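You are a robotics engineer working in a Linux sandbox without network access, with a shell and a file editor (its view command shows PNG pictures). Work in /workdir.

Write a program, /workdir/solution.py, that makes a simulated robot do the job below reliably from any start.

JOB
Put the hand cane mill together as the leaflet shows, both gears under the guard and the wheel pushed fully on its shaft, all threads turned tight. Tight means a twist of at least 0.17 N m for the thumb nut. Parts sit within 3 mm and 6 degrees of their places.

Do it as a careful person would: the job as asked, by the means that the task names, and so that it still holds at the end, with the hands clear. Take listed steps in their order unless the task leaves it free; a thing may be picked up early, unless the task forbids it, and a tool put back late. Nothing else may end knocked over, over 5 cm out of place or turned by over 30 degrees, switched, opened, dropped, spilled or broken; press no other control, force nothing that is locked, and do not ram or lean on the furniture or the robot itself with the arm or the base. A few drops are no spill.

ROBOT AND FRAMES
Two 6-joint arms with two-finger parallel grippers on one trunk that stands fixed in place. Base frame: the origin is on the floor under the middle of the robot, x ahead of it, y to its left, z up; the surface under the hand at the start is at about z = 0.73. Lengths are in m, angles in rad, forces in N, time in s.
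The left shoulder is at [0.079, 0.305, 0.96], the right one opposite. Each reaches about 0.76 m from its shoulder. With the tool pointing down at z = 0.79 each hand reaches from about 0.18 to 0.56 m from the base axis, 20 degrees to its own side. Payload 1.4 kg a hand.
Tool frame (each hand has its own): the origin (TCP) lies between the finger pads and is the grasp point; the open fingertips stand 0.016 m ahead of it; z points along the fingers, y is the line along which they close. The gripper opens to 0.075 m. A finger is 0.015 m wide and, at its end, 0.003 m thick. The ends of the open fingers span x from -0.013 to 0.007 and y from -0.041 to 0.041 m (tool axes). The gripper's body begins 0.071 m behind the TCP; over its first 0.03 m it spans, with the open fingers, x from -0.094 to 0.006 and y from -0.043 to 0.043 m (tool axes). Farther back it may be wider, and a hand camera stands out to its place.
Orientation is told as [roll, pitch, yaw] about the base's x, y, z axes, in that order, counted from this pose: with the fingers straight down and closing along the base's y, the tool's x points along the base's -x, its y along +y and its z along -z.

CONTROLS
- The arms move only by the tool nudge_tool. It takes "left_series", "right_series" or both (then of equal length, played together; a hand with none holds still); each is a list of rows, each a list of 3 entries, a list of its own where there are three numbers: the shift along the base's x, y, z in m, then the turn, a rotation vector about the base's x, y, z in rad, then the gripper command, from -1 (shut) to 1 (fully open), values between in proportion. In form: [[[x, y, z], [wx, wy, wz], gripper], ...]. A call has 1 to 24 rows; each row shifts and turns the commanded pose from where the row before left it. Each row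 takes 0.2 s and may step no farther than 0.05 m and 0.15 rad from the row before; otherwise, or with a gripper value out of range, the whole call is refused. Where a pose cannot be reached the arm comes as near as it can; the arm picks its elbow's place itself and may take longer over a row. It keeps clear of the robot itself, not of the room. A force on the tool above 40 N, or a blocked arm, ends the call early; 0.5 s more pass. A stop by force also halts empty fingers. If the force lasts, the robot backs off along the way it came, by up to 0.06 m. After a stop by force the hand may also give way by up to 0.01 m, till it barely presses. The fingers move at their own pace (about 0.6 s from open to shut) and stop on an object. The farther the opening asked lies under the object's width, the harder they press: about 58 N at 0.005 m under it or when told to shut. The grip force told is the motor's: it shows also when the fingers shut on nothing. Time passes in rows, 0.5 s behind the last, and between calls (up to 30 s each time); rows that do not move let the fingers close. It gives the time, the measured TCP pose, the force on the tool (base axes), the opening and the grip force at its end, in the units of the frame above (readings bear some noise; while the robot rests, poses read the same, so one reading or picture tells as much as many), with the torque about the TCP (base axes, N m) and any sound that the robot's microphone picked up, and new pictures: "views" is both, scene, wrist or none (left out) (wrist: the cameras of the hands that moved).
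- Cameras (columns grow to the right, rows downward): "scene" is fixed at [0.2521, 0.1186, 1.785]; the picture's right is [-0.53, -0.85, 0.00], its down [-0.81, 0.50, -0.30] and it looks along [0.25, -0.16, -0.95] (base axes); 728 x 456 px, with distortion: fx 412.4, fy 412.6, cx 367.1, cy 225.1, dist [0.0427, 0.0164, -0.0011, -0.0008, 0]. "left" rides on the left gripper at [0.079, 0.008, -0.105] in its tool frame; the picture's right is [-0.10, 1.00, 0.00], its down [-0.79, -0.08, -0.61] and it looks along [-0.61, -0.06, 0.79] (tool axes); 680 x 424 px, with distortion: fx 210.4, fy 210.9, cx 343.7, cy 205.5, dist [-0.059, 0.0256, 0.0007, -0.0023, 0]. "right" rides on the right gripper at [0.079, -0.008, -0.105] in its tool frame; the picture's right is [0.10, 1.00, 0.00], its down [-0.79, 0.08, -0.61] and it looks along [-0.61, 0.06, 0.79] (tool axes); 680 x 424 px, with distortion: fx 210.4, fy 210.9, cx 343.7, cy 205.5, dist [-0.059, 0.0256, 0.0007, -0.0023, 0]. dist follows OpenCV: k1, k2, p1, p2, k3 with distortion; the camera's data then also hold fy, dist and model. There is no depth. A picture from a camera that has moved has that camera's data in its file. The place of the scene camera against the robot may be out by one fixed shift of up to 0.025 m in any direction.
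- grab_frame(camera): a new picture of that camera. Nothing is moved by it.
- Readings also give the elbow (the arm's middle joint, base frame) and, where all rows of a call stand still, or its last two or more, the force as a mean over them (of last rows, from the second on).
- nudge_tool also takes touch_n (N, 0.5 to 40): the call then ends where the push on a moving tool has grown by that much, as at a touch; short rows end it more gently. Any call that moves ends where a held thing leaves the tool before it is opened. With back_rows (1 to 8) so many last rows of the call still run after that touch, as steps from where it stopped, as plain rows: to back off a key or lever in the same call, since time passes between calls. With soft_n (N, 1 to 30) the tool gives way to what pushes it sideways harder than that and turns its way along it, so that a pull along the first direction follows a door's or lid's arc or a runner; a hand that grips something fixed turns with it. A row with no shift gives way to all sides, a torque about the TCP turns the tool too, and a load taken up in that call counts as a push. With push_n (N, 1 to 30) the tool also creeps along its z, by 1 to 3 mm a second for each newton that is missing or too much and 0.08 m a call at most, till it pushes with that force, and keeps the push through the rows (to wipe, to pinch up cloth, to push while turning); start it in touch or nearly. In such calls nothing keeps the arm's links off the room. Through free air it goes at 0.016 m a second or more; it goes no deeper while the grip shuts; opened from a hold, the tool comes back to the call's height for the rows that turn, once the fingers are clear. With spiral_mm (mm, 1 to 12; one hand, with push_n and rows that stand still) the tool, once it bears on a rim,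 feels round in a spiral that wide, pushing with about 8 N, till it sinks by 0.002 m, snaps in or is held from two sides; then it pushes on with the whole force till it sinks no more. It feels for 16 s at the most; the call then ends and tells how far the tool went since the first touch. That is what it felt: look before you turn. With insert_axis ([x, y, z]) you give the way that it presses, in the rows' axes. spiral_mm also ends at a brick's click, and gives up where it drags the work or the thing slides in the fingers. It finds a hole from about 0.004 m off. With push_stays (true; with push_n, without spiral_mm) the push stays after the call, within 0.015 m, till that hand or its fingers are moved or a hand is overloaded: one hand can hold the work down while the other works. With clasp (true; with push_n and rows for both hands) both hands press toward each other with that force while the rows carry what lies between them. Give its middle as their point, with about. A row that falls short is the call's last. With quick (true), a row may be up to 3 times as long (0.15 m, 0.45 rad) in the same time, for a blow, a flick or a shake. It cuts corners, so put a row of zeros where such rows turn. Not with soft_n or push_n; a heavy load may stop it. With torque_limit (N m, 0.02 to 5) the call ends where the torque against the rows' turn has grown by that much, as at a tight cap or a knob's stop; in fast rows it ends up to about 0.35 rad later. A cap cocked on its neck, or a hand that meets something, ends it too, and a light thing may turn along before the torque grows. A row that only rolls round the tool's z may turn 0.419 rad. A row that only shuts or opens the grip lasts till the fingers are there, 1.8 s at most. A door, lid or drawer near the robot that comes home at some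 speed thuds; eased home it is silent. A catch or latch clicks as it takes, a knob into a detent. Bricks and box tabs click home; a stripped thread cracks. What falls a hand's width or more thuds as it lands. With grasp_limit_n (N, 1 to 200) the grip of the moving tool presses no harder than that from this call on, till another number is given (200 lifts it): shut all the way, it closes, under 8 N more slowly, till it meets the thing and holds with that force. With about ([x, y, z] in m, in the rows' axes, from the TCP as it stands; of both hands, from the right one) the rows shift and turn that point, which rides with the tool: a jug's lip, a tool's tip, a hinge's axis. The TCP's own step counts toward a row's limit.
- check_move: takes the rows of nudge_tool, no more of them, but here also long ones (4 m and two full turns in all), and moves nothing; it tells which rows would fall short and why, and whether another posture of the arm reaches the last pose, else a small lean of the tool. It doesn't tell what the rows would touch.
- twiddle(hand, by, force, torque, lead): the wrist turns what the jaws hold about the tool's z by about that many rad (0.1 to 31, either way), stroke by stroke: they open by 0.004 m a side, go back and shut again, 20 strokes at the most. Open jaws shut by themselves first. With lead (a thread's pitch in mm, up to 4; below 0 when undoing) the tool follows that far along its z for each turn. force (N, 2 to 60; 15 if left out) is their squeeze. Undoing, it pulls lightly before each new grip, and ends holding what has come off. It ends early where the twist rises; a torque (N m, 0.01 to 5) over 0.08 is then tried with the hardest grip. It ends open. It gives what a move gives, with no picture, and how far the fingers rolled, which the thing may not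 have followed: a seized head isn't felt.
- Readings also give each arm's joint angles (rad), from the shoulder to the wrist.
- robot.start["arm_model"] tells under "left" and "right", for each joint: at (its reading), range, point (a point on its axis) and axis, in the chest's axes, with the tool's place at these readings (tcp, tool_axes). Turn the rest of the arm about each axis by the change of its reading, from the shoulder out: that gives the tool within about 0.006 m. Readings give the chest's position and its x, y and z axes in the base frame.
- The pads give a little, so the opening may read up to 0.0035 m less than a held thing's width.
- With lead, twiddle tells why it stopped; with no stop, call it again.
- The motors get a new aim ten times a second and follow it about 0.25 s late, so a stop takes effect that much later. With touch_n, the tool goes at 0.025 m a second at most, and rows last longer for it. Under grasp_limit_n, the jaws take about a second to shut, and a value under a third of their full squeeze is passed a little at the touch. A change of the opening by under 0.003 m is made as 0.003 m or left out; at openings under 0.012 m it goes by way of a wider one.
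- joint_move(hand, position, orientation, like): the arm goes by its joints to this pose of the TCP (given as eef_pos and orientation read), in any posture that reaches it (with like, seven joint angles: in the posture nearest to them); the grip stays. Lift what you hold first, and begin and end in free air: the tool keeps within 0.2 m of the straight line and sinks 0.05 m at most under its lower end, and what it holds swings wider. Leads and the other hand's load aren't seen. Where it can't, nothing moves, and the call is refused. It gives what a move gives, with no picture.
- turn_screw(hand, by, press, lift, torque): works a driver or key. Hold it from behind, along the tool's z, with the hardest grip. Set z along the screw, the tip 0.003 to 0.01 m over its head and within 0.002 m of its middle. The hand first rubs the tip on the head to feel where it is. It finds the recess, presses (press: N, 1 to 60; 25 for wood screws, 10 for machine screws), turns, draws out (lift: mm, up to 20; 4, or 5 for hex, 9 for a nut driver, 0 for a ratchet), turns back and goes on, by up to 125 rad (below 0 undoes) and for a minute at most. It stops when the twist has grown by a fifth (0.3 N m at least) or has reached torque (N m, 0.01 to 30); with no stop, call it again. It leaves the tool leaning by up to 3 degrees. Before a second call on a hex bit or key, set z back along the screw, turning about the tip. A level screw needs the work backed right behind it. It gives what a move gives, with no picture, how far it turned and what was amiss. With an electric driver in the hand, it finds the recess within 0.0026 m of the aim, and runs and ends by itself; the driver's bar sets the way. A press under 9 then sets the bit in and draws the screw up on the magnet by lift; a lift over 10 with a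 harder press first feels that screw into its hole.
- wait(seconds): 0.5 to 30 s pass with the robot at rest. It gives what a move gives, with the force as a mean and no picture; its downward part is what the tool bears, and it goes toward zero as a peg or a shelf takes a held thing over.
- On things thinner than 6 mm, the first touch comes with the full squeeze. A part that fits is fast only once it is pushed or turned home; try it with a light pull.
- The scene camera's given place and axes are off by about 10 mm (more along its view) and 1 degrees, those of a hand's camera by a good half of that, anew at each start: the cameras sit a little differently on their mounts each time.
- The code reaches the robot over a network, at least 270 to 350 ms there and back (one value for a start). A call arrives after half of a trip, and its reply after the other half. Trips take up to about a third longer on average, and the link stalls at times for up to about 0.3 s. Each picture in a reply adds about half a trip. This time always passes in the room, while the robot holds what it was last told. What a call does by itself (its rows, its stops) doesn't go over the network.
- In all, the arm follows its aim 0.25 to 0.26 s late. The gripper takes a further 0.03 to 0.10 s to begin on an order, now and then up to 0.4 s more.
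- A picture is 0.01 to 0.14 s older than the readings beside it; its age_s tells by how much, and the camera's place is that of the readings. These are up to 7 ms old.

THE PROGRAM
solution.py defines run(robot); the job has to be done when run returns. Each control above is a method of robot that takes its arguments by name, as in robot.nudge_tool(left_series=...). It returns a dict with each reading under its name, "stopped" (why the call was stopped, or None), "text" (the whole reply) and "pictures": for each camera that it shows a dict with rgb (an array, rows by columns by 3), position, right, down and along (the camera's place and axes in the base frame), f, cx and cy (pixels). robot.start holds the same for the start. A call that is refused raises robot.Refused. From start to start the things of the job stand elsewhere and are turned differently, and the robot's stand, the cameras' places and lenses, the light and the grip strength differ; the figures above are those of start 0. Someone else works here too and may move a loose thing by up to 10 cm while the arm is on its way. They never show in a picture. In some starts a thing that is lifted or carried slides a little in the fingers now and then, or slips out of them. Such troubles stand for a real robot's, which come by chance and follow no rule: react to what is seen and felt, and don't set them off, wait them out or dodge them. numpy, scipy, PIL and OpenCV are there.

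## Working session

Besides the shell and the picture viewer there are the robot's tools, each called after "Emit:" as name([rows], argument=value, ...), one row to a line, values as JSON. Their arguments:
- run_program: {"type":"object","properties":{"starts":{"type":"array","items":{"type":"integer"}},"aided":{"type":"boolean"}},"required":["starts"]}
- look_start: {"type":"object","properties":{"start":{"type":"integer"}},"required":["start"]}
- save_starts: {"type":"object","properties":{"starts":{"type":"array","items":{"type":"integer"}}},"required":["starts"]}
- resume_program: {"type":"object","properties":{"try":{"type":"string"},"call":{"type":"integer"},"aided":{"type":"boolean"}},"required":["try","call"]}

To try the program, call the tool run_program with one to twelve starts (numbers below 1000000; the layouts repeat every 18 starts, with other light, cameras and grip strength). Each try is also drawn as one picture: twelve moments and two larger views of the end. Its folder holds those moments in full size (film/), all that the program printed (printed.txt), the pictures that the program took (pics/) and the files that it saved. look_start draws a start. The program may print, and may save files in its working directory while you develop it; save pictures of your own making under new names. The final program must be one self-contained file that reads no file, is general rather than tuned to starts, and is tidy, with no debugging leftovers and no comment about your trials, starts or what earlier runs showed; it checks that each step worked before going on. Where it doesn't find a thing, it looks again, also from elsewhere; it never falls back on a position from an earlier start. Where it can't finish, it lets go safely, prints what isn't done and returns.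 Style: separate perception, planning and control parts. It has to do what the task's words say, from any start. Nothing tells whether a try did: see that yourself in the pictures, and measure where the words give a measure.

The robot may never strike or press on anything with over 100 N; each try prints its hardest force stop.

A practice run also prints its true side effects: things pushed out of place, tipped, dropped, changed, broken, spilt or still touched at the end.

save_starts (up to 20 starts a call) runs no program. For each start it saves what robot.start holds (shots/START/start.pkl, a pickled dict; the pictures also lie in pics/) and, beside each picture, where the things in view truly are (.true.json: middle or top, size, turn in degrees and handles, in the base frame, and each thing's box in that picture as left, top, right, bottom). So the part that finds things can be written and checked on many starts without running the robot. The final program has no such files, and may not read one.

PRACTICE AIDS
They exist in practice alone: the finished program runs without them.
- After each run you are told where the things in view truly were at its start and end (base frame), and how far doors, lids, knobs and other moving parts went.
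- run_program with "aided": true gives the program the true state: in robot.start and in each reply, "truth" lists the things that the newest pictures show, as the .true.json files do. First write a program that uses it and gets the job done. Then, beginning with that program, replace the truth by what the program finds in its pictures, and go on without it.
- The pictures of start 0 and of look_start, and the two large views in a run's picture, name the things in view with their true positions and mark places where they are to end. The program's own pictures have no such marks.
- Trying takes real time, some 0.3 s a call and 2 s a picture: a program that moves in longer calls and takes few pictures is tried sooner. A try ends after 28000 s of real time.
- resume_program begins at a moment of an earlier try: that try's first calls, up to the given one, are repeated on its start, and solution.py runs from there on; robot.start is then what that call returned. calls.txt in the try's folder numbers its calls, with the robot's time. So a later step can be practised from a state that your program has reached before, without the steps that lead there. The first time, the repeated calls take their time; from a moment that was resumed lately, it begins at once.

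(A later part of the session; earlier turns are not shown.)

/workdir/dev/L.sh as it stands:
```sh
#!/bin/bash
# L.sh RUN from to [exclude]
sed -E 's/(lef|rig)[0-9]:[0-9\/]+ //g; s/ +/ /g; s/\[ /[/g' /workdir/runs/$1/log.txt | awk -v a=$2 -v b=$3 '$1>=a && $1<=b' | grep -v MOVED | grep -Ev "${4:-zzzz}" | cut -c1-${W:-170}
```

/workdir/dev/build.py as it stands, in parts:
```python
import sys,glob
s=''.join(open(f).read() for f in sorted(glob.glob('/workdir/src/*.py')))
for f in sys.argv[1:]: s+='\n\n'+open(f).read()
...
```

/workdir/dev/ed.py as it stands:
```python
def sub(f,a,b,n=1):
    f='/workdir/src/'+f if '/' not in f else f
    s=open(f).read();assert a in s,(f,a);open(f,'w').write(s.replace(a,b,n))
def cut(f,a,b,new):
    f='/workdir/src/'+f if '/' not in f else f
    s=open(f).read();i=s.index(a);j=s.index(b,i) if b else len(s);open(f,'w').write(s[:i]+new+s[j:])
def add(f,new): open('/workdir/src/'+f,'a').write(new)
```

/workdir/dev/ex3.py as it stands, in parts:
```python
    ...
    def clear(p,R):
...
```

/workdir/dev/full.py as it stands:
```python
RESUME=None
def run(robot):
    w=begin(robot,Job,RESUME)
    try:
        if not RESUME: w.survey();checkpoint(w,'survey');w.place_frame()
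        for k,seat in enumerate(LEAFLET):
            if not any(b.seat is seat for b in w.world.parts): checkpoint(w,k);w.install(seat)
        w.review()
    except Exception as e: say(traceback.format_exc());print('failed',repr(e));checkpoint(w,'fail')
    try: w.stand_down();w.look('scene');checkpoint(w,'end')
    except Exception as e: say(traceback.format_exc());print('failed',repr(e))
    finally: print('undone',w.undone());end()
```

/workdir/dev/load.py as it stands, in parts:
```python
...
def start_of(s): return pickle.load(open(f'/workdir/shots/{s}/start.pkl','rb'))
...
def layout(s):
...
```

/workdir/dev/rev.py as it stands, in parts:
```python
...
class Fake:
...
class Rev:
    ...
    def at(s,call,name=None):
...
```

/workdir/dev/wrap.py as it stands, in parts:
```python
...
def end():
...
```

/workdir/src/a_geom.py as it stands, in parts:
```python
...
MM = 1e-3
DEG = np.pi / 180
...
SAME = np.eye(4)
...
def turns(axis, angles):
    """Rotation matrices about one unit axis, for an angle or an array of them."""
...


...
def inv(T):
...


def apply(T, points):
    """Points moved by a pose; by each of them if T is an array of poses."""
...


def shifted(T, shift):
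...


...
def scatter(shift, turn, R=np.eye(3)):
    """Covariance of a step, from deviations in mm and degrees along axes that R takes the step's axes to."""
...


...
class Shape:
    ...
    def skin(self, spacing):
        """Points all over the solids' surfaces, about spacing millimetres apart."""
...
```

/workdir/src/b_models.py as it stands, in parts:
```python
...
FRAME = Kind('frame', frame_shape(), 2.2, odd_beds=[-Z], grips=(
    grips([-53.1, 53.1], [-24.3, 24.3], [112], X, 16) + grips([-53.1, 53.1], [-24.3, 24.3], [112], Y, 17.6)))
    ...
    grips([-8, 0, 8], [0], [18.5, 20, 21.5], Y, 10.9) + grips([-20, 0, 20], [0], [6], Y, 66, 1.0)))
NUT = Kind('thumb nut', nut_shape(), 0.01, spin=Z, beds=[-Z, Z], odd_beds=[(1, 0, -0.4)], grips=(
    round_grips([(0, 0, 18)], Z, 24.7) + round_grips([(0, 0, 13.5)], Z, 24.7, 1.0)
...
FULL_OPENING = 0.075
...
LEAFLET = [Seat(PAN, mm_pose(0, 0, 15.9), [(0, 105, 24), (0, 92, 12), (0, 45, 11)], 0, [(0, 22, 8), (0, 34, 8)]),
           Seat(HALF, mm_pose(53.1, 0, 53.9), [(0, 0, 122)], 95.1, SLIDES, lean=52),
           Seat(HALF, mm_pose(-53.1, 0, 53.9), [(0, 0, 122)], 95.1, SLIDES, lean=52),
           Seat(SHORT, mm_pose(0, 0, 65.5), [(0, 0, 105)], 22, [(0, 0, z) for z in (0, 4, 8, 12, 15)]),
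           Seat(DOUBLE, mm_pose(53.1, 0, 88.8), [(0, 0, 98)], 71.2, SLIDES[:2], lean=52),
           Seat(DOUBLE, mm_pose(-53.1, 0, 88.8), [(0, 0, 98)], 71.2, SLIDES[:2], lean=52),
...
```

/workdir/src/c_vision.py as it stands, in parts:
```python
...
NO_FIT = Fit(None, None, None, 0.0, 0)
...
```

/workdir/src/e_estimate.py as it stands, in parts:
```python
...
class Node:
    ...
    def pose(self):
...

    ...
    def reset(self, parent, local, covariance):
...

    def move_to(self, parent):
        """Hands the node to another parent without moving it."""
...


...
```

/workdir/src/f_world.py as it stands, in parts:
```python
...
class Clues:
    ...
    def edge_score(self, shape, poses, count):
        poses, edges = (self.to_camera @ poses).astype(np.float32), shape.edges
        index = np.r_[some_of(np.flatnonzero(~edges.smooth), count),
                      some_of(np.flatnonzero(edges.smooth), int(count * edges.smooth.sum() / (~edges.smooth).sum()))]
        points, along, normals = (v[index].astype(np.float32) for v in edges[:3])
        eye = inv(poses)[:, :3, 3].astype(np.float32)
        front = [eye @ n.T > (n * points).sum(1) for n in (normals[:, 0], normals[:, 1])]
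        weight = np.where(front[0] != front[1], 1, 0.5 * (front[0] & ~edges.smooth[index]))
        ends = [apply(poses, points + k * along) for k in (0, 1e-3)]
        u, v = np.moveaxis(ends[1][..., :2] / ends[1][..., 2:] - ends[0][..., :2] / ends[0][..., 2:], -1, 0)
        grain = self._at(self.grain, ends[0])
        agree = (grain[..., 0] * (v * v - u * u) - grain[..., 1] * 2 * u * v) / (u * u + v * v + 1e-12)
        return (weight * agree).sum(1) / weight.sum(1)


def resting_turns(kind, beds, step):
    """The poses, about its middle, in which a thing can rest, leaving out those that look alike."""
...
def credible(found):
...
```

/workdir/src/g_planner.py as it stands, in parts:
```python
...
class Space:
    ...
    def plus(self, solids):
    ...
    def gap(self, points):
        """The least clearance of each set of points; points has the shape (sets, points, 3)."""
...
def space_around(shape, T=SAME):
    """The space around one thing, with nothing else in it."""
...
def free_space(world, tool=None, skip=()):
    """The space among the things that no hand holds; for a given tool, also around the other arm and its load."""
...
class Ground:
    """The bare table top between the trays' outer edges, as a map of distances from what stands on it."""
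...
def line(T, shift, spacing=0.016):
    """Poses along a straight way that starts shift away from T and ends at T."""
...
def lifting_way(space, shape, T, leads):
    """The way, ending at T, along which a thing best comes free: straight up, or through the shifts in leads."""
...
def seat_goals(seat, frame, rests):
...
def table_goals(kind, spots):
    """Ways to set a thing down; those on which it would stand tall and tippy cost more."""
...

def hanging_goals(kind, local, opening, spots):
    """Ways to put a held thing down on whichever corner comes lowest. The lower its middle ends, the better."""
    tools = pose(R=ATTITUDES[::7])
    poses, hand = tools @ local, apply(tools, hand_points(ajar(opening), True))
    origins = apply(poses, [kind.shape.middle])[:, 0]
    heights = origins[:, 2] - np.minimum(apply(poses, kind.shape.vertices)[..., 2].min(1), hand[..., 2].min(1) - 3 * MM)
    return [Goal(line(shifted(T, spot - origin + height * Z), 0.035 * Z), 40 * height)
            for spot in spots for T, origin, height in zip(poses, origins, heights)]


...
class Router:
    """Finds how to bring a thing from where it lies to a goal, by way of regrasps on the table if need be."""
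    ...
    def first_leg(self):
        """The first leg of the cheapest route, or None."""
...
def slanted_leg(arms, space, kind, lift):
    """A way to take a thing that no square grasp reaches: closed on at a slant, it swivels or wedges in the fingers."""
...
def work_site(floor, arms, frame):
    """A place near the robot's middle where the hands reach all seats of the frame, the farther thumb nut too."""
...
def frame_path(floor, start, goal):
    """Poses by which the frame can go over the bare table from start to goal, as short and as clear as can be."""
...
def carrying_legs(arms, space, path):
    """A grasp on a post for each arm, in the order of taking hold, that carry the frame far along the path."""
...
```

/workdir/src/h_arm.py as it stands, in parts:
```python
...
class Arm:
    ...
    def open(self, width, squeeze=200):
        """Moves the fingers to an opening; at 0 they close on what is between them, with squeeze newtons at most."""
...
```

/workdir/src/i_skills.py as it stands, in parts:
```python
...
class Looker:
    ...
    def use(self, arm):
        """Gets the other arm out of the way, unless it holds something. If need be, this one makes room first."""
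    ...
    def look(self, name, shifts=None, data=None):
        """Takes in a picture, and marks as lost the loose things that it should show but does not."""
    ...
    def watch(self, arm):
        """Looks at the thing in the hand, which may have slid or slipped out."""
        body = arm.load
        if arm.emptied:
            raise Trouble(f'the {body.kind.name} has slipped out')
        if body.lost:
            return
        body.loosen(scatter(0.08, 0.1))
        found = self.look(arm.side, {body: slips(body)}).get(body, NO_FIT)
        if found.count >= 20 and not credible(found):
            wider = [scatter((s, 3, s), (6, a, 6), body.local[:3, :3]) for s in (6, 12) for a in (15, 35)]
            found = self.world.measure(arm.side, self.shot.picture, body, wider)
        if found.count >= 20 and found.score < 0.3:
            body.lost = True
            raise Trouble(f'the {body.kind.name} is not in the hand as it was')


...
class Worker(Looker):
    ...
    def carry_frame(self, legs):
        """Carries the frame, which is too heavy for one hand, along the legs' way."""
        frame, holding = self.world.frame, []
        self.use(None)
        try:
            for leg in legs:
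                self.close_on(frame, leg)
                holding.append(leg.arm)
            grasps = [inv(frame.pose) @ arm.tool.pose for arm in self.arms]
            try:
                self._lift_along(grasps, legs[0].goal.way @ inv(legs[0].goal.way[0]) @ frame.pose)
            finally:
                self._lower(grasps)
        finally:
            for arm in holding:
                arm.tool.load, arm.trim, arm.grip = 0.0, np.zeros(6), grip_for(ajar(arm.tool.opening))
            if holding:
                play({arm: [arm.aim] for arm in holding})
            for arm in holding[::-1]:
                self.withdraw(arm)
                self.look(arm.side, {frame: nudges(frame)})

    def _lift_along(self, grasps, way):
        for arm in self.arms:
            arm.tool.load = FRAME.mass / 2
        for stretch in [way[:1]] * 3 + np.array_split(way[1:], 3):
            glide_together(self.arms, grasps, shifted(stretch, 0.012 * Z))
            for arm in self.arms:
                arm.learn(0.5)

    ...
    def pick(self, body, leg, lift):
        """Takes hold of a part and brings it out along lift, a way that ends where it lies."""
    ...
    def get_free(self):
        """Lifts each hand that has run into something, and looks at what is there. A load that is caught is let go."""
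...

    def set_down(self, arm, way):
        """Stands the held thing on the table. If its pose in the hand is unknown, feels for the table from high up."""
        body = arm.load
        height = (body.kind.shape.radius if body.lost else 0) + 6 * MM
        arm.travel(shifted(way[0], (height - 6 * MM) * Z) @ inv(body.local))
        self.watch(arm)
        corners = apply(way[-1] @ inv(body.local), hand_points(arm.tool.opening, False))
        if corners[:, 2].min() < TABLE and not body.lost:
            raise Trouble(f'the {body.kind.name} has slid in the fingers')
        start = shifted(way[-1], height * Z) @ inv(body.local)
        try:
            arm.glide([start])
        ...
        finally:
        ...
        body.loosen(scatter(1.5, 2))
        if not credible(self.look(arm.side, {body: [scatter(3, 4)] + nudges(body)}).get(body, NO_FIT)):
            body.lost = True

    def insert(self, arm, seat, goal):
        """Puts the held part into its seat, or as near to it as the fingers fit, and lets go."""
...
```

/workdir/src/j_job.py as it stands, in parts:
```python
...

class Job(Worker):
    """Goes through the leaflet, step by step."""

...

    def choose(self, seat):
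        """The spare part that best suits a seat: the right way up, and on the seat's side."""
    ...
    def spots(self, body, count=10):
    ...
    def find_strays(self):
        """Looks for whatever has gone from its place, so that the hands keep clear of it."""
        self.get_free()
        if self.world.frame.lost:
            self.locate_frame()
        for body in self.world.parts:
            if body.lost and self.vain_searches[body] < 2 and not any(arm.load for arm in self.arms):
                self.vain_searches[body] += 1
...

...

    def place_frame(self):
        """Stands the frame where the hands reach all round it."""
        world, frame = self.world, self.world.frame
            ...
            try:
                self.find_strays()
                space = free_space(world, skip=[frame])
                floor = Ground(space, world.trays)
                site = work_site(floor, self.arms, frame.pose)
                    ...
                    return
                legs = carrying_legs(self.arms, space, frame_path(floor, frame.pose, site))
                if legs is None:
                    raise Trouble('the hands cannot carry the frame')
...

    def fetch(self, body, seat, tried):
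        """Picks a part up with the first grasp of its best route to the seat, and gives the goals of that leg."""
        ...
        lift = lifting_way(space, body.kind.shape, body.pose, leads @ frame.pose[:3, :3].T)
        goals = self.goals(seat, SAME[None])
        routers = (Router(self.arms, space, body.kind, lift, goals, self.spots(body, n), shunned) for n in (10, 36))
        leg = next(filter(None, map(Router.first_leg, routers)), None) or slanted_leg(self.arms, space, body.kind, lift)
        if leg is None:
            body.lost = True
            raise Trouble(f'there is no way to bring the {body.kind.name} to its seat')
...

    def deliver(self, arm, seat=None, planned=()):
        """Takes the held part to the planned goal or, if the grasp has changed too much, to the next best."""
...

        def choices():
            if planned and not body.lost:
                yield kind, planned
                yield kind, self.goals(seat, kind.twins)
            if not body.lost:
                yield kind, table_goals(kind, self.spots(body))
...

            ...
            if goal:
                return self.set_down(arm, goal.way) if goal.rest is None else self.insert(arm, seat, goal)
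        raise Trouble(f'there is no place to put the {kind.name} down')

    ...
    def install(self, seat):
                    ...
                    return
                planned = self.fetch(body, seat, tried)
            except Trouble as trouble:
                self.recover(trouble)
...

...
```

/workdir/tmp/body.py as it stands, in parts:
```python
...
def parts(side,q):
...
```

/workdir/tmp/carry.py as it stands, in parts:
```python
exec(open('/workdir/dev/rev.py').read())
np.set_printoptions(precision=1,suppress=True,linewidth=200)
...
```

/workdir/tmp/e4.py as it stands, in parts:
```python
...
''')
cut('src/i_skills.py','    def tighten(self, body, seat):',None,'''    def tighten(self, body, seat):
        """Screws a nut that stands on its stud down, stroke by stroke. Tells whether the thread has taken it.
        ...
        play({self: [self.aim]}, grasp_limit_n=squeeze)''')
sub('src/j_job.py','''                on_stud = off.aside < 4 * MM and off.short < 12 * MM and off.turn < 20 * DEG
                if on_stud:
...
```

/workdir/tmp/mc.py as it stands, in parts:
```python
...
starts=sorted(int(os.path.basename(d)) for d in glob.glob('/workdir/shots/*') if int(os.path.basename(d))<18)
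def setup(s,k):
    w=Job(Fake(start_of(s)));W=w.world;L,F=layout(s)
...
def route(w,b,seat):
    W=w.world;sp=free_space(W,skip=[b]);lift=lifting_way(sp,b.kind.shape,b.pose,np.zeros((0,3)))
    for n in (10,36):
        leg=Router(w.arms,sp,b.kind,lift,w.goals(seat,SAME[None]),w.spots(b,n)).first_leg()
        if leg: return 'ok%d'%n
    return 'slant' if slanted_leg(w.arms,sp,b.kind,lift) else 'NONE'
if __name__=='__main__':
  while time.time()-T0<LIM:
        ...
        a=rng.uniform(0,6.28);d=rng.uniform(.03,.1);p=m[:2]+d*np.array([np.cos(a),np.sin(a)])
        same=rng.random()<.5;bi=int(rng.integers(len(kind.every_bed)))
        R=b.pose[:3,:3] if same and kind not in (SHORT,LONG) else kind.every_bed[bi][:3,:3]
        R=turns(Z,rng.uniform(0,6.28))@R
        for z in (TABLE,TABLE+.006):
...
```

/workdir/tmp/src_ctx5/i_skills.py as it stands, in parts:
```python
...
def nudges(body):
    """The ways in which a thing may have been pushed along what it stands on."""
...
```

```bash
cd /workdir && rm tmp/none_*.pkl; sed -i 's/same=rng.random()<.5;/same=True;/; s/R=turns(Z,rng.uniform(0,6.28))@R/R=turns(Z,rng.uniform(-.7,.7)+(heading(b.pose) if kind in (SHORT,LONG) else 0))@R/' tmp/mc.py && (python tmp/mc.py 3 300 "[0,0,3,6,9,9,13,14,14,12,10,1,7]" > tmp/mc1.txt 2>&1 &  python tmp/mc.py 4 300 "[0,0,3,6,9,9,13,14,14,12,11,2,8]" > tmp/mc2.txt 2>&1; wait); cat tmp/mc?.txt | awk '{print $1,$4,$5}' | sort | uniq -c; grep -h -E "NONE" tmp/mc?.txt; dev/L.sh 033_start52 425 450 '^[0-9]+ +>' | cut -c1-200 | tail -22
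```

```text
      1 NONE feed chute
      3 NONE juice pan
     29 ok10 feed chute
     19 ok10 gear guard
     61 ok10 half bearing
     54 ok10 hand wheel
     65 ok10 juice pan
     29 ok10 long roller
     18 ok10 short roller
     30 ok10 thumb nut
     55 ok10 top plate
      3 slant feed chute
      1 slant half bearing
      4 slant juice pan
     13 slant short roller
NONE 14 0 juice pan same [670. 571.] tray t1
NONE 14 0 juice pan same [649. 539.] tray t0
NONE 16 0 juice pan same [707. 534.] tray t0
NONE 13 12 feed chute same [737. 369.] tray t4
435 look left fra0:66/362 sho7:58/151 jui8:69/157 dou12:49/92 han17:60/216 lon15:55/88 *dou4:36/51
435 let_go left frame0 [1.6 -2.2 1000. ]
436 withdraw left [1.6 -2.2 1000. ]
438 get_free
438 finish double_bearing4 double bearing
438 examine double_bearing4 double bearing
439 look left fra0:66/372 sho7:64/137 jui8:70/138 dou12:57/76 lon15:58/132 han17:58/272 fee10:55/24 *dou4:56/69
439 OFF [-0.4 0.7 0.4] 1.6
439 = True
439 TRUTH jui[1 1 26]t0 hal[-52 1 54]t0 dou[-52 1 89]t0 hal[53 0 54]t0 dou[53 0 89]t0 sho[-5 1 66]t90 F[0.344, 0.091]-41.0
439 CHECKPOINT 6 call 439 t 678 cpu 84
439 install long roller
439 get_free
439 fetch long_roller15 long roller 
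439 route R 0.4
439 pick long_roller15 right w45 g[2.4 1.4 5.3] z[-41 -24 -88] seat 
440 close_on long_roller15 right w45 g[2.4 1.4 5.3] z[-41 -24 -88] seat
443 look right fra0:58/169 han17:11/382L hal13:73/162 jui8:66/20 fee10:40/29 *lon15:63/246
446 look right fra0:53/161 hal13:73/170 *lon15:61/261
448 look right fra0:54/142 hal13:75/179 top16:85/61 *lon15:61/250
```

```bash
cd /workdir && cp -r src old/src_ctx17a && python - <<'E'
import sys;sys.path.insert(0,'/workdir/dev')
from ed import *
sub('j_job.py','''    def place_frame(self):
''','''    def empty_hands(self):
        for arm in self.arms:
            if arm.load:
                self.deliver(arm)

    def clear_way(self, mover, way):
        """Sets aside a loose part that lies in the way of another thing. Tells whether it has moved one."""
        world, swept = self.world, [(mover.kind.shape, T) for T in way]
        for body in world.parts:
            if body is mover or body.seat or body.lost or not is_in_way(body, mover.kind.shape, way):
                continue
            kind, space = body.kind, free_space(world, skip=[body])
            goals = table_goals(kind, Ground(space.plus(swept), world.trays).spots(kind.shape.radius + 0.035, 10))
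            lift = lifting_way(space, kind.shape, body.pose, [])
            leg = goals and Router(self.arms, space, kind, lift, goals, []).first_leg()
            if leg:
                self.pick(body, leg, lift)
                self.deliver(leg.arm, None, [leg.goal] + goals)
                return True
        return False

    def place_frame(self):
''')
sub('j_job.py','''                self.find_strays()
                space = free_space(world, skip=[frame])
''','''                self.get_free()
                self.empty_hands()
                self.find_strays()
                space = free_space(world, skip=[frame])
''')
sub('j_job.py','''                legs = carrying_legs(self.arms, space, frame_path(floor, frame.pose, site))
''','''                path = frame_path(floor, frame.pose, site)
                if attempt < 6 and self.clear_way(frame, path):
                    continue
                legs = carrying_legs(self.arms, space, path)
''')
sub('j_job.py','''                yield kind, planned
                yield kind, self.goals(seat, kind.twins)
''','''                yield kind, planned
                yield kind, self.goals(seat, kind.twins) if seat else []
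''')
sub('j_job.py','''                planned = self.fetch(body, seat, tried)
''','''                if not self.clear_way(body, seat_goals(seat, world.frame.pose, [seat.pose])[0].way):
                    planned = self.fetch(body, seat, tried)
''')
sub('j_job.py','''                for arm in self.arms:
                    if arm.load:
                        self.deliver(arm)
                return self.use(None)
''','''                self.empty_hands()
                return self.use(None)
''')
sub('j_job.py','''class Job(Worker):
''','''def is_in_way(body, shape, way):
    """Whether a thing of that shape would run into the body somewhere along the way."""
    points = apply(body.pose, body.kind.shape.skin(6))
    gaps = space_around(shape).gap(apply(inv(way), points))
    return gaps.min() < min(gaps[0], 4 * MM) - MM or gaps[-1] < MM


class Job(Worker):
''')
sub('i_skills.py','''        frame, holding = self.world.frame, []
        self.use(None)
''','''        frame, holding = self.world.frame, []
        for body in self.world.parts:
            body.move_to(None)
        self.use(None)
''')
E
grep -n "def move_to" -A12 src/e_estimate.py; grep -n "LEAFLET = " -B14 -A26 src/b_models.py; cat tmp/carry.py
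```

```text
75:    def move_to(self, parent):
76-        """Hands the node to another parent without moving it."""
77-        self.local, H = self.estimate.relation(parent, self)
78-        self.parent, P = parent, self.estimate.covariance
79-        P[self.rows] = H @ P
80-        P[:, self.rows] = P @ H.T
81-
82-
83-class Tool:
84-    """A hand's true pose. Each joint is off its reading by an offset, its give, its lash and a passing wobble."""
85-    DEVIATIONS = np.array([[0.5, 0.45, 0.55, 2.4, 2.4, 2.4], [0.05, 0.04, 0.06, 0.35, 0.35, 0.35],
86-                           [0.1, 0.2, 0.2, 0.3, 0.3, 0.3], [0.09, 0.07, 0.09, 0.2, 0.2, 0.25]]) * DEG
87-
202-def hand_solids(tool, opening, fingers=FINGERS):
203-    return [(shape, tool @ pose(Y * side * opening / 2)) for shape, side in zip(fingers, (1, -1))] + [(PALM, tool)]
204-
205-
206-# The leaflet: each part's seat in the frame. A part comes in by way of lead, meets the seat's mouth depth before it is
207-# home, and is let go at one of the offsets in release (the first is best), as the fingers do not fit everywhere.
208-# The hand may lean by lean degrees at most, and a grasp wider than span lets the part rock too much to be aimed well.
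209-# A nut stands proud of its seat until it is screwed down.
210-Seat = namedtuple('Seat', 'kind pose lead depth release lean span proud', defaults=[[(0, 0, 0)], 180, 75, 0])
211-UP_SIDE_DOWN = HALF_TURNS['x']
212-ON_SHAFT = mm_pose(68, 0, 0, np.c_[Y, Z, X]) @ pose(R=turns(Z, np.arange(6) * 60 * DEG))
213-STUD_TIPS, STUD_RADIUS = np.array([(53.1, 24, 156.5), (-53.1, -24, 156.5)]) * MM, 3 * MM
214-KNOB, THREAD_PITCH, NUT_TORQUE, STROKE = 21 * MM * Z, 1 * MM, 0.32, np.linspace(1.75, -1.25, 7)
215-SLIDES = [(0, 0, 0), (0, 0, 6), (0, 0, 12), (0, 0, 18)]
216:LEAFLET = [Seat(PAN, mm_pose(0, 0, 15.9), [(0, 105, 24), (0, 92, 12), (0, 45, 11)], 0, [(0, 22, 8), (0, 34, 8)]),
217-           Seat(HALF, mm_pose(53.1, 0, 53.9), [(0, 0, 122)], 95.1, SLIDES, lean=52),
218-           Seat(HALF, mm_pose(-53.1, 0, 53.9), [(0, 0, 122)], 95.1, SLIDES, lean=52),
219-           Seat(SHORT, mm_pose(0, 0, 65.5), [(0, 0, 105)], 22, [(0, 0, z) for z in (0, 4, 8, 12, 15)]),
220-           Seat(DOUBLE, mm_pose(53.1, 0, 88.8), [(0, 0, 98)], 71.2, SLIDES[:2], lean=52),
221-           Seat(DOUBLE, mm_pose(-53.1, 0, 88.8), [(0, 0, 98)], 71.2, SLIDES[:2], lean=52),
222-           Seat(LONG, mm_pose(0, 0, 111.5), [(0, 0, 60)], 22),
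223-           Seat(HALF, mm_pose(53.1, 0, 123.7, UP_SIDE_DOWN), [(0, 0, 52)], 25.3, [(0, 0, 12), (0, 0, 15)]),
224-           Seat(HALF, mm_pose(-53.1, 0, 123.7, UP_SIDE_DOWN), [(0, 0, 52)], 25.3, [(0, 0, 12), (0, 0, 15)]),
225-           Seat(PLATE, mm_pose(0, 0, 137.2), [(0, 0, 38)], 21.8),
226-           Seat(NUT, mm_pose(53.1, 24, 145), [(0, 0, 30)], 14, lean=2, proud=6),
227-           Seat(NUT, mm_pose(-53.1, -24, 145), [(0, 0, 30)], 14, lean=2, proud=6),
228-           Seat(CHUTE, mm_pose(0, -71.1, 15.9), [(0, -22, 32), (0, 0, 24)], 18.1, [(0, 0, 0), (0, 0, 7)], span=12),
229-           Seat(GUARD, mm_pose(-77.8, 0, 15.9), [(-34, 0, 22), (0, 0, 19)], 13.5),
230-           Seat(WHEEL, mm_pose(68, 0, 111.5, turns(Y, 90 * DEG)), [(42, 0, 0)], 27)]
exec(open('/workdir/dev/rev.py').read())
np.set_printoptions(precision=1,suppress=True,linewidth=200)
def put(a,q): a.tool.follow(a.tool.reading_for(q),.037)
for run in sys.argv[1:]:
  R=Rev(run)
  lines=[l.split() for l in open(R.dir+'/log.txt') if ' carry_frame' in l and 'TROUBLE' not in l and '->' not in l]
  res=[]
  for l in lines[:2]:
   for rep in range(2):
    R.at(int(l[0]));W=R.W;arms=R.w.arms;frame=W.frame
    for a in arms: put(a,a.tool.home)
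    space=free_space(W,skip=[frame]);floor=Ground(space,W.trays);site=work_site(floor,arms,frame.pose)
    t=time.time();path=frame_path(floor,frame.pose,site);legs=carrying_legs(arms,space,path);t=time.time()-t
    if legs is None: res.append('NOLEGS');continue
    ok=[]
    for leg in legs:
        arm=leg.arm;T=frame.pose@leg.grasp;sp=free_space(W,arm.tool);op,out=way_out(arm.chain,sp,T,[.037,.030,.023])
        p=find_path(arm.chain,sp,arm.tool.posture,arm.chain.solve(shifted(T,out)),op,np.zeros((0,3)));ok.append(p and len(p))
        put(arm,arm.chain.solve(T))
    res.append('%s%d%s %.0fs'%(legs[0].arm.side[0],len(legs[0].goal.way),ok,t))
  print(run,' | '.join(res),flush=True)
```

```bash
cd /workdir && cat > tmp/inway.py <<'E'
import sys;sys.argv=['x','1','0']
__name__='x'
exec(open('/workdir/tmp/mc.py').read())
for s in range(18):
    w=Job(Fake(start_of(s)));W=w.world;L,F=layout(s)
    for b,(kk,T) in zip([W.trays[0]]+W.parts[:8]+[W.trays[1]]+W.parts[8:],L): b.reset(None,T,scatter(1,1));b.lost=False
    W.frame.lost=False;W.frame.reset(None,F,scatter(1,1))
    floor=Ground(free_space(W,skip=[W.frame]),W.trays);site=work_site(floor,w.arms,F);out=[]
    for rep in range(2):
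        path=frame_path(floor,F,site)
        gaps=[space_around(FRAME.shape).gap(apply(inv(path),apply(b.pose,b.kind.shape.skin(6)))).min() for b in W.parts]
        out.append('%.0f %s'%(min(gaps)*1e3,[b.kind.name for b in W.parts if is_in_way(b,FRAME.shape,path)]))
    W.frame.reset(None,site,scatter(1,1))
    for seat in LEAFLET:
        b=w.choose(seat);way=seat_goals(seat,site,[seat.pose])[0].way
        out+=[(seat.kind.name,o.kind.name) for o in W.parts if o is not b and not o.seat and is_in_way(o,b.kind.shape,way)]
        b.reset(W.frame,seat.pose,scatter(1,1));b.seat=seat
    print(s,*out)
R=Rev('033_start44');R.at(36);W=R.W;w=R.w
floor=Ground(free_space(W,skip=[W.frame]),W.trays);site=work_site(floor,w.arms,W.frame.pose);path=frame_path(floor,W.frame.pose,site)
print(site[:2,3],[b.kind.name for b in W.parts if is_in_way(b,FRAME.shape,path)])
w.pick=lambda b,leg,lift:print('pick',leg.arm.side,leg.goal.way[-1][:3,3]);w.deliver=lambda *a:print('deliver')
print(w.clear_way(W.frame,path))
E
python tmp/inway.py
```

```text
0 24 [] 24 []
1 24 [] 24 []
2 22 [] 21 []
3 24 [] 24 []
4 24 [] 24 []
5 20 [] 21 []
6 21 [] 21 []
7 20 [] 20 []
8 22 [] 22 []
9 24 [] 24 []
10 24 [] 24 []
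11 24 [] 24 []
12 24 [] 24 []
13 24 [] 24 []
14 24 [] 24 []
15 24 [] 24 []
16 24 [] 24 []
17 24 [] 24 []
[0.34 0.11] ['half bearing']
pick left [ 0.32 -0.17  0.74]
deliver
True
```

```bash
cd /workdir && grep -n "def begin" -A22 dev/wrap.py; grep -n "def checkpoint" -A10 dev/wrap.py; grep -n "ends\[1\]\[..., :2\]" -B22 -A8 src/*.py | cut -d- -f3- | cut -c1-130
```

```text
105:def begin(robot,cls,resume=None):
106-    Log.text=open('log.txt','w');Log.truth=robot.start.get('truth')
107-    ck=resume and pickle.load(open(resume,'rb'))
108-    Log.start=ck['start'] if ck else robot.start
109-    w=Log.worker=cls(Spy(robot,Log.start))
110-    if ck: restore(w,ck['state']);Log.calls=ck['calls']
111-    return w
112-def end():
113-    pickle.dump(dict(rows=Log.rows,start={k:v for k,v in Log.start.items()}),open('log.pkl','wb'));say('END t',int(time.time()-Log.t0),'cpu',int(time.process_time()))
42:def checkpoint(w,tag):
43-    say('TRUTH',truth_rel(w))
44-    pickle.dump(dict(state=state(w),calls=Log.calls,start=Log.start),open(f'ck_{tag}.pkl','wb'));say('CHECKPOINT',tag,'call',Log.calls,'t',int(time.time()-Log.t0),'cpu',int(time.process_time()))
45-def nm(a):
46-    if isinstance(a,Body): return a.kind.name.replace(' ','_')+str(Log.worker.world.bodies.index(a))
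47-    if isinstance(a,Arm): return a.side
48-    if isinstance(a,Leg): return f'{a.arm.side} w{a.width*1e3:.0f} g{a.grasp[:3,3]*1e3} z{(a.grasp[:3,2]*100).round().astype(int)} '+('slanted' if a.slanted else 'seat' if a.goal.rest is not None else f'to {a.goal.way[-1][:3,3]*1e3}')
49-    if isinstance(a,Seat): return a.kind.name
50-    if isinstance(a,Fit): return f'fit {a.score:.2f}/{a.count}'
51-    if isinstance(a,np.ndarray): return str(a*1e3) if a.size<7 else ''
52-    return f'{a:.4g}' if isinstance(a,float) else str(a) if isinstance(a,(str,int)) else ''
        return np.concatenate([self.picture.sample(image, pixels[i:i + 30000]) for i in range(0, len(pixels), 30000)])

    def interest(self, kind, points):
        """How much of the kind's paint, or else how many edges, there are around each point."""
        image = self.paints[kind.paint] if kind.paint in COLOURS else norm(self.grain) ** 2
        image = cv2.GaussianBlur(image, (0, 0), 0.35 * kind.shape.radius * self.scale)
        return self._at(image, apply(self.to_camera, points)[:, None])[:, 0]

    def paint_score(self, marks, poses):
        poses = (self.to_camera @ poses).astype(np.float32)
        return sum(self._at(self.paints[paint], apply(poses, marks[marks[:, 3] == paint, :3].astype(np.float32))).sum(1)
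                   for paint in set(marks[:, 3])) / max(len(marks), 1)

    def edge_score(self, shape, poses, count):
        poses, edges = (self.to_camera @ poses).astype(np.float32), shape.edges
        index = np.r_[some_of(np.flatnonzero(~edges.smooth), count),
                      some_of(np.flatnonzero(edges.smooth), int(count * edges.smooth.sum() / (~edges.smooth).sum()))]
        points, along, normals = (v[index].astype(np.float32) for v in edges[:3])
        eye = inv(poses)[:, :3, 3].astype(np.float32)
        front = [eye @ n.T > (n * points).sum(1) for n in (normals[:, 0], normals[:, 1])]
        weight = np.where(front[0] != front[1], 1, 0.5 * (front[0] & ~edges.smooth[index]))
        ends = [apply(poses, points + k * along) for k in (0, 1e-3)]
1, 0)
        grain = self._at(self.grain, ends[0])
        agree = (grain[..., 0] * (v * v - u * u) - grain[..., 1] * 2 * u * v) / (u * u + v * v + 1e-12)
        return (weight * agree).sum(1) / weight.sum(1)


def resting_turns(kind, beds, step):
    """The poses, about its middle, in which a thing can rest, leaving out those that look alike."""
    found = []
```

```bash
cd /workdir && grep -n "ends\[1\]\[..., :2\]" src/*.py && python - <<'E'
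import sys,re,glob;sys.path.insert(0,'/workdir/dev')
from ed import *
f=[f for f in glob.glob('/workdir/src/*.py') if 'ends[1][..., :2]' in open(f).read()][0].split('/')[-1]
sub(f,"""        u, v = np.moveaxis(ends[1][..., :2] / ends[1][..., 2:] - ends[0][..., :2] / ends[0][..., 2:], -1, 0)
""","""        flat = [end[..., :2] / np.maximum(end[..., 2:], MM) for end in ends]
        u, v = np.moveaxis(flat[1] - flat[0], -1, 0)
""")
E
grep -n "def _at" -A6 src/*.py | cut -c1-150; grep -n "def project" -A10 src/c_vision.py | cut -c1-150
sed -i "s#^RESUME=.*#RESUME='/workdir/runs/033_start49/ck_10.pkl'#" dev/full.py; python dev/build.py dev/wrap.py dev/full.py; sed -n '760,768p' runs/033_start49/calls.txt | cut -c1-120; grep -c . runs/033_start49/calls.txt; grep -E "CHECKPOINT (10|end)" runs/033_start49/log.txt
```

```text
src/f_world.py:62:        u, v = np.moveaxis(ends[1][..., :2] / ends[1][..., 2:] - ends[0][..., :2] / ends[0][..., 2:], -1, 0)
src/f_world.py:38:    def _at(self, image, points):
src/f_world.py-39-        pixels = self.picture.project(points)
src/f_world.py-40-        return np.concatenate([self.picture.sample(image, pixels[i:i + 30000]) for i in range(0, len(pixels), 30000)])
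src/f_world.py-41-
src/f_world.py-42-    def interest(self, kind, points):
src/f_world.py-43-        """How much of the kind's paint, or else how many edges, there are around each point."""
src/f_world.py-44-        image = self.paints[kind.paint] if kind.paint in COLOURS else norm(self.grain) ** 2
46:    def project(self, points):
47-        """Pixels of points in the camera's frame."""
48-        depth = np.maximum(points[..., 2], 1e-3)
49-        x, y = points[..., 0] / depth, points[..., 1] / depth
50-        k1, k2, p1, p2, k3 = self.dist
51-        r2 = np.minimum(x * x + y * y, 9)
52-        gain = 1 + r2 * (k1 + r2 * (k2 + r2 * k3)) + 2 * (p1 * y + p2 * x)
53-        return np.stack([x * gain + p2 * r2, y * gain + p1 * r2], axis=-1) * self.focal + self.centre
54-
55-    def rays(self, pixels):
56-        """Unit rays in the camera's frame."""
3207 lines
760 1434.2 s grab_frame
761 1436.3 s nudge_tool
762 1437.7 s nudge_tool
763 1439.9 s nudge_tool
764 1440.2 s grab_frame
765 1446.9 s nudge_tool
766 1448.3 s nudge_tool
767 1452.0 s nudge_tool
768 1452.3 s grab_frame
899
764  CHECKPOINT 10 call 764 t 1209 cpu 145
899  CHECKPOINT end call 899 t 1476 cpu 254
```

Emit:
resume_program(try="033_start49", call=768, aided=true)

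```text
start 49: the program ran to its end; ended at 2403 s after 510 calls; force stops 0; side effects: none; picture: runs/034_start49/film.png
truly, at the start (base frame, m): cane mill frame middle [0.503, 0.094, 0.809], turned 75.0 degrees; juice pan middle [0.685, 0.505, 0.746], turned -90.0 degrees; half bearing middle [0.559, 0.255, 0.742], turned -147.0 degrees; double bearing middle [0.492, 0.405, 0.759], turned -90.0 degrees; half bearing middle [0.492, 0.47, 0.748], turned -90.0 degrees; half bearing middle [0.481, -0.09, 0.748], turned -92.0 degrees; double bearing middle [0.479, -0.155, 0.759], turned -92.0 degrees; half bearing middle [0.477, -0.22, 0.748], turned -92.0 degrees; short roller middle [0.571, 0.486, 0.767], turned 180.0 degrees; long roller middle [0.557, -0.185, 0.767], turned 178.0 degrees; gear guard middle [0.7, 0.368, 0.808], turned -90.0 degrees; mill top plate middle [0.668, -0.281, 0.747], turned -2.0 degrees; hand wheel middle [0.677, -0.138, 0.765], turned 58.0 degrees; feed chute middle [0.705, 0.281, 0.749], turned 75.0 degrees; thumb nut middle [0.492, 0.535, 0.749], turned -90.0 degrees; thumb nut middle [0.475, -0.285, 0.749], turned -92.0 degrees
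truly, at the end (base frame, m): cane mill frame middle [0.343, 0.09, 0.809], turned -41.0 degrees; juice pan middle [0.341, 0.091, 0.756], turned -41.0 degrees; half bearing middle [0.303, 0.126, 0.784], turned -41.0 degrees; double bearing middle [0.303, 0.126, 0.819], turned -41.0 degrees; half bearing middle [0.303, 0.125, 0.854], turned -41.0 degrees; half bearing middle [0.383, 0.056, 0.784], turned -41.0 degrees; double bearing middle [0.383, 0.056, 0.819], turned -41.0 degrees; half bearing middle [0.383, 0.056, 0.854], turned -41.0 degrees; short roller middle [0.34, 0.094, 0.796], turned -131.0 degrees; long roller middle [0.347, 0.086, 0.842], turned 49.0 degrees; gear guard middle [0.7, 0.368, 0.808], turned -90.0 degrees; mill top plate middle [0.343, 0.091, 0.878], turned 139.0 degrees; hand wheel middle [0.677, -0.138, 0.765], turned 58.0 degrees; feed chute middle [0.705, 0.281, 0.749], turned 75.0 degrees; thumb nut middle [0.492, 0.535, 0.749], turned -90.0 degrees; thumb nut middle [0.36, 0.24, 0.743], turned 174.0 degrees
Trying again: the thumb nut is not where it was.
Trying again: there is no way to bring the thumb nut to its seat.
failed Trouble('the thumb nut could not be put in')
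undone ['thumb nut', 'thumb nut', 'feed chute', 'gear guard', 'hand wheel']
```

```bash
cd /workdir; dev/L.sh 034_start49 764 900 '^[0-9]+ +>|look |inspect|search|adopt| -> ' | head -90
```

```text
764 TRUTH jui[-2 -1 26]t0 hal[-54 1 54]t0 dou[-54 1 89]t0 hal[-53 0 124]t180 hal[52 1 54]t0 dou[52 1 89]t0 hal[52 1 124]t180 sho[-5 1 66]t90 lon[6 0 112]t90 top[-1 1 148]
764 CHECKPOINT 10 call 764 t 813 cpu 1
764 install thumb nut
764 get_free
764 clear_way thumb_nut14 
764 = False
764 fetch thumb_nut14 thumb nut 
764 route inf
764 route RL 3.9
764 pick thumb_nut14 right w25 g[0. -0. 24.] z[0 0 -100] to [330. -60. 730.] 
765 !! nudge_tool None ['left hand out of reach, approached as far as the arm can: row 6 (row 6: joint 4 at its end (1 is at the shoulder); short by 0.005 m and 0.017 rad
768 close_on thumb_nut14 right w25 g[0. -0. 24.] z[0 0 -100] to [330. -60. 730.]
771 TROUBLE close_on the thumb nut is not where it was
771 TROUBLE pick the thumb nut is not where it was
771 TROUBLE fetch the thumb nut is not where it was
771 recover 
771 get_free
771 locate thumb_nut14
776 clear_way thumb_nut14 
776 = False
776 fetch thumb_nut14 thumb nut 
776 route inf
776 route inf
776 route inf
776 route inf
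776 TROUBLE fetch there is no way to bring the thumb nut to its seat
776 recover 
776 get_free
776 locate thumb_nut14
780 clear_way thumb_nut14 
780 = False
780 fetch thumb_nut14 thumb nut 
780 route inf
780 route inf
780 route inf
780 route inf
780 pick thumb_nut14 right w25 g[0.1 0.2 7.5] z[-2 -3 100] slanted 
780 close_on thumb_nut14 right w25 g[0.1 0.2 7.5] z[-2 -3 100] slanted
792 get_free
792 deliver right thumb nut 
792 set_down right 
804 let_go right
805 withdraw right [0. 0. 1000.]
808 get_free
808 locate thumb_nut14
813 clear_way thumb_nut14 
813 = False
813 fetch thumb_nut14 thumb nut 
813 route inf
813 route inf
813 route inf
813 route inf
813 pick thumb_nut14 right w25 g[-1.4 0.3 7.7] z[24 -6 97] slanted 
813 close_on thumb_nut14 right w25 g[-1.4 0.3 7.7] z[24 -6 97] slanted
825 get_free
825 deliver right thumb nut 
825 set_down right 
837 let_go right
838 withdraw right [0. 0. 1000.]
841 get_free
841 locate thumb_nut14
846 clear_way thumb_nut14 
846 = False
846 fetch thumb_nut14 thumb nut 
846 route inf
846 route inf
846 route inf
846 route inf
846 pick thumb_nut14 right w25 g[-0.3 -0.3 7.5] z[5 5 100] slanted 
846 close_on thumb_nut14 right w25 g[-0.3 -0.3 7.5] z[5 5 100] slanted
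860 get_free
860 deliver right thumb nut 
860 set_down right 
872 let_go right
873 withdraw right [0. 0. 1000.]
876 get_free
876 locate thumb_nut14
881 clear_way thumb_nut14 
881 = False
881 fetch thumb_nut14 thumb nut 
881 route inf
881 route inf
881 route inf
881 route inf
881 pick thumb_nut14 right w25 g[-2.4 -1.6 8.3] z[40 27 87] slanted 
881 close_on thumb_nut14 right w25 g[-2.4 -1.6 8.3] z[40 27 87] slanted
895 get_free
895 deliver right thumb nut 
895 set_down right 
```

```bash
cd /workdir && python - <<'E'
import sys;sys.path.insert(0,'/workdir/dev')
from ed import *
sub('b_models.py',"spin=Z, beds=[-Z, Z], odd_beds=[(1, 0, -0.4)]","spin=Z, beds=[-Z, Z, X], odd_beds=[(1, 0, -0.4)]")
E
sed -i 's/same=True;/same=rng.random()<float(os.environ.get("SAME",1));/' tmp/mc.py
python - <<'E'
s=open('/workdir/tmp/mc.py').read()
s=s.replace("""        leg=Router(w.arms,sp,b.kind,lift,w.goals(seat,SAME[None]),w.spots(b,n)).first_leg()
        if leg: return 'ok%d'%n""","""        LOG.clear();leg=Router(w.arms,sp,b.kind,lift,w.goals(seat,SAME[None]),w.spots(b,n)).first_leg()
        if leg: return 'ok%d:%s%.0f'%(n,*min(LOG,key=lambda x:x[1]))""")
s=s.replace("def setup(","""LOG=[];_s=Router._search
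def _n(c):
    r=_s(c);LOG.append((''.join('LR'[k[0]] for k in r[1]),r[0]));return r
Router._search=staticmethod(_n)
def setup(""")
open('/workdir/tmp/mc.py','w').write(s)
E
(SAME=0 python tmp/mc.py 5 120 "[10,11]" > tmp/mc1.txt 2>&1 &  SAME=0 python tmp/mc.py 6 120 "[10,11]" > tmp/mc2.txt 2>&1; wait); cat tmp/mc?.txt | awk '{print $6,$1}' | sort | uniq -c | awk '{printf "%s:%s x%s; ",$2,$3,$1}'; tail -3 tmp/mc1.txt
```

```text
0:ok10:L0 x6; 0:ok10:L1 x4; 0:ok10:LL4 x3; 0:ok10:R1 x7; 0:ok10:R2 x1; 0:ok10:RL4 x22; 1:NONE x2; 1:slant x38; 2:NONE x2; 2:slant x31; 3:NONE x1; 3:ok10:LL5 x1; 3:ok10:LL6 x6; 3:ok10:LR7 x1; 3:ok10:RL5 x1; 3:ok10:RL6 x2; 3:ok10:RL7 x1; 3:ok10:RR6 x1; 3:slant x25; ok10:RR6 3 10 thumb nut 3 [ 458. -304.] tray t1
slant 15 10 thumb nut 1 [ 418. -367.] table t2
slant 12 10 thumb nut 1 [ 473. -321.] tray t2
```

```bash
cd /workdir && grep -n "def resting_turns" -A12 src/f_world.py; sed -n 336,342p src/g_planner.py; grep -n "def lathe" -A8 src/*.py | cut -c1-160; grep -n "def nudges" -A14 src/f_world.py
```

```text
69:def resting_turns(kind, beds, step):
70-    """The poses, about its middle, in which a thing can rest, leaving out those that look alike."""
71-    found = []
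72-    for bed in beds:
73-        alike = (abs((bed @ kind.twins)[:, 2, :3] - bed[2, :3]).max(1) < 0.01).sum()
74-        found += [flat_pose(0, 0, 0, yaw) @ bed for yaw in np.arange(0, 2 * np.pi / alike - 1e-3, step)]
75-    return np.array(found)
76-
77-
78-def apart(kind, A, B):
79-    """The largest distance between like points of a thing in the poses A (an array) and B."""
80-    corners = kind.shape.middle + np.vstack([np.diag(kind.shape.high - kind.shape.low), np.zeros(3)]) / 2
81-    return norm(apply(A[:, None] @ kind.twins, corners) - apply(B, corners)).max(-1).min(-1)
                    < norm(eyes - point) for point in apply(T, some_of(shape.marks[:, :3], 6))], axis=0)


# A goal is a way of a thing to where it is let go. If it is a seat, rest is where the thing belongs in the frame and
# mouth is its pose as it meets the seat.
Goal = namedtuple('Goal', 'way cost rest release mouth lean span',
                  defaults=[0.0, None, None, None, np.pi, FULL_OPENING])
src/a_geom.py:159:def lathe(profile, axis=2, at=(0, 0, 0), sides=24, phase=0.0, arc=None):
src/a_geom.py-160-    """A convex body of revolution from (radius, height) pairs."""
src/a_geom.py-161-    angles = phase + np.arange(sides) * 2 * np.pi / sides if arc is None else np.linspace(*arc, sides // 2 + 1)
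src/a_geom.py-162-    rings = [np.c_[r * np.cos(angles), r * np.sin(angles), np.full(len(angles), h)] for r, h in profile]
src/a_geom.py-163-    return np.roll(np.vstack(rings), axis - 2, axis=1) + at
src/a_geom.py-164-
src/a_geom.py-165-
src/a_geom.py-166-def basin(x, y, radius, wall, floor, height, fillet=0.0):
src/a_geom.py-167-    """The floor and the wall pieces of a dish with round corners, and with a round heel if a fillet is given."""
150:def nudges(body):
151-    """The ways in which a thing may have been pushed along what it stands on."""
152-    return [scatter((s, s, 0.3), (0.3, 0.3, a), body.pose[:3, :3]) for s, a in ((2.5, 4), (7, 12))]
153-
154-
155-def slips(body):
156-    """The ways in which a held thing may have slid between the fingers."""
157-    return [scatter((s, 0.1 * s, s), (0.3 * a, a, 0.3 * a), body.local[:3, :3]) for s, a in ((1.5, 2.5), (5, 9))]
158-
159-
160-def middle_of(body):
161-    return apply(body.pose, body.kind.shape.middle)
162-
163-
164-def read_pose(reply, side):
```

```bash
cd /workdir && python - <<'E'
import sys;sys.path.insert(0,'/workdir/dev')
from ed import *
sub('g_planner.py','''# mouth is its pose as it meets the seat.
Goal = namedtuple('Goal', 'way cost rest release mouth lean span',
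                  defaults=[0.0, None, None, None, np.pi, FULL_OPENING])''','''# mouth is its pose as it meets the seat. If it topples, the thing does not stay as it is let go.
Goal = namedtuple('Goal', 'way cost rest release mouth lean span topples',
                  defaults=[0.0, None, None, None, np.pi, FULL_OPENING, False])''')
sub('g_planner.py','''def hanging_goals(''','''def righting_goals(kind, T, spots):
    """Ways to let a thing go askew, so that it drops onto a side on which it is more nearly upright than at T."""
    beds = [pose(R=turns(axis, 14 * DEG)) @ bed
            for bed in kind.beds if bed[2, 2] > T[2, 2] + 0.2 for axis in (X, Y, -X, -Y)]
    beds = [shifted(bed, -apply(bed, kind.shape.vertices)[:, 2].min() * Z) for bed in beds]
    return [Goal(line(shifted(P, spot), 0.035 * Z), 2 * (1 - P[2, 2]), topples=True)
            for spot in spots for P in resting_turns(kind, beds, 30 * DEG)]


def hanging_goals(''')
sub('j_job.py','''        goals = self.goals(seat, SAME[None])
        routers = (Router(self.arms, space, body.kind, lift, goals, self.spots(body, n), shunned) for n in (10, 36))
        leg = next(filter(None, map(Router.first_leg, routers)), None) or slanted_leg(self.arms, space, body.kind, lift)
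        if leg is None:
''','''
        def legs():
            for count in (10, 36):
                spots = self.spots(body, count)
                for goals in filter(None, (self.goals(seat, SAME[None]), righting_goals(body.kind, body.pose, spots))):
                    yield Router(self.arms, space, body.kind, lift, goals, spots, shunned).first_leg()
            yield slanted_leg(self.arms, space, body.kind, lift)

        leg = next(filter(None, legs()), None)
        if leg is None:
''')
sub('j_job.py','''self.set_down(arm, goal.way) if''','''self.set_down(arm, goal) if''')
sub('i_skills.py','''    def set_down(self, arm, way):''','''    def set_down(self, arm, goal):''')
sub('i_skills.py','''        body = arm.load
        height = (body''','''        body, way = arm.load, goal.way
        height = (body''')
sub('i_skills.py','''        if not credible(self.look(arm.side, {body: [scatter(3, 4)] + nudges(body)}).get(body, NO_FIT)):
            body.lost = True
''','''        found = self.look(arm.side, {body: [scatter(3, 4)] + nudges(body)}).get(body, NO_FIT)
        if goal.topples or not credible(found):
            body.lost = True
''')
s=open('/workdir/tmp/mc.py').read()
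a=s.index('    for n in (10,36):');b=s.index("if __name__")
s=s[:a]+'''    got=[];w.pick=lambda b,leg,lift:got.append(leg);w.read_shaft=lambda:0;LOG.clear()
    try: w.fetch(b,seat,[])
    except Trouble: return 'NONE'
    if got[0].slanted: return 'slant'
    fin=[l for l in LOG if l[1]<99]
    return ('right' if got[0].goal.topples else 'ok')+':%s%.0f'%min(fin,key=lambda x:x[1])
'''+s[b:]
open('/workdir/tmp/mc.py','w').write(s)
E
(SAME=0 python tmp/mc.py 5 150 "[10,11]" > tmp/mc1.txt 2>&1 &  SAME=0 python tmp/mc.py 6 150 "[10,11]" > tmp/mc2.txt 2>&1; wait); cat tmp/mc?.txt | awk '{print $6,$1}' | sort | uniq -c | awk '{printf "%s:%s x%s; ",$2,$3,$1}'; tail -3 tmp/mc1.txt
```

```text
0:ok:L0 x2; 0:ok:R1 x1; 0:ok:RL4 x5; 1:right:L6 x2; 1:right:L7 x3; 1:right:R6 x1; 1:right:R7 x1; 2:slant x5; 3:ok:LL5 x1; 3:ok:LL6 x1; 3:ok:LR7 x1; 3:ok:RL5 x1; 3:right:L2 x1; 3:right:L3 x1; 3:right:R2 x1; 3:right:R5 x1; 3:slant x3; ok:LL5 1 11 thumb nut 3 [393. 423.] tray t1
ok:RL4 5 10 thumb nut 0 [ 481. -363.] tray t2
right:L2 8 11 thumb nut 3 [489. 303.] tray t6
```

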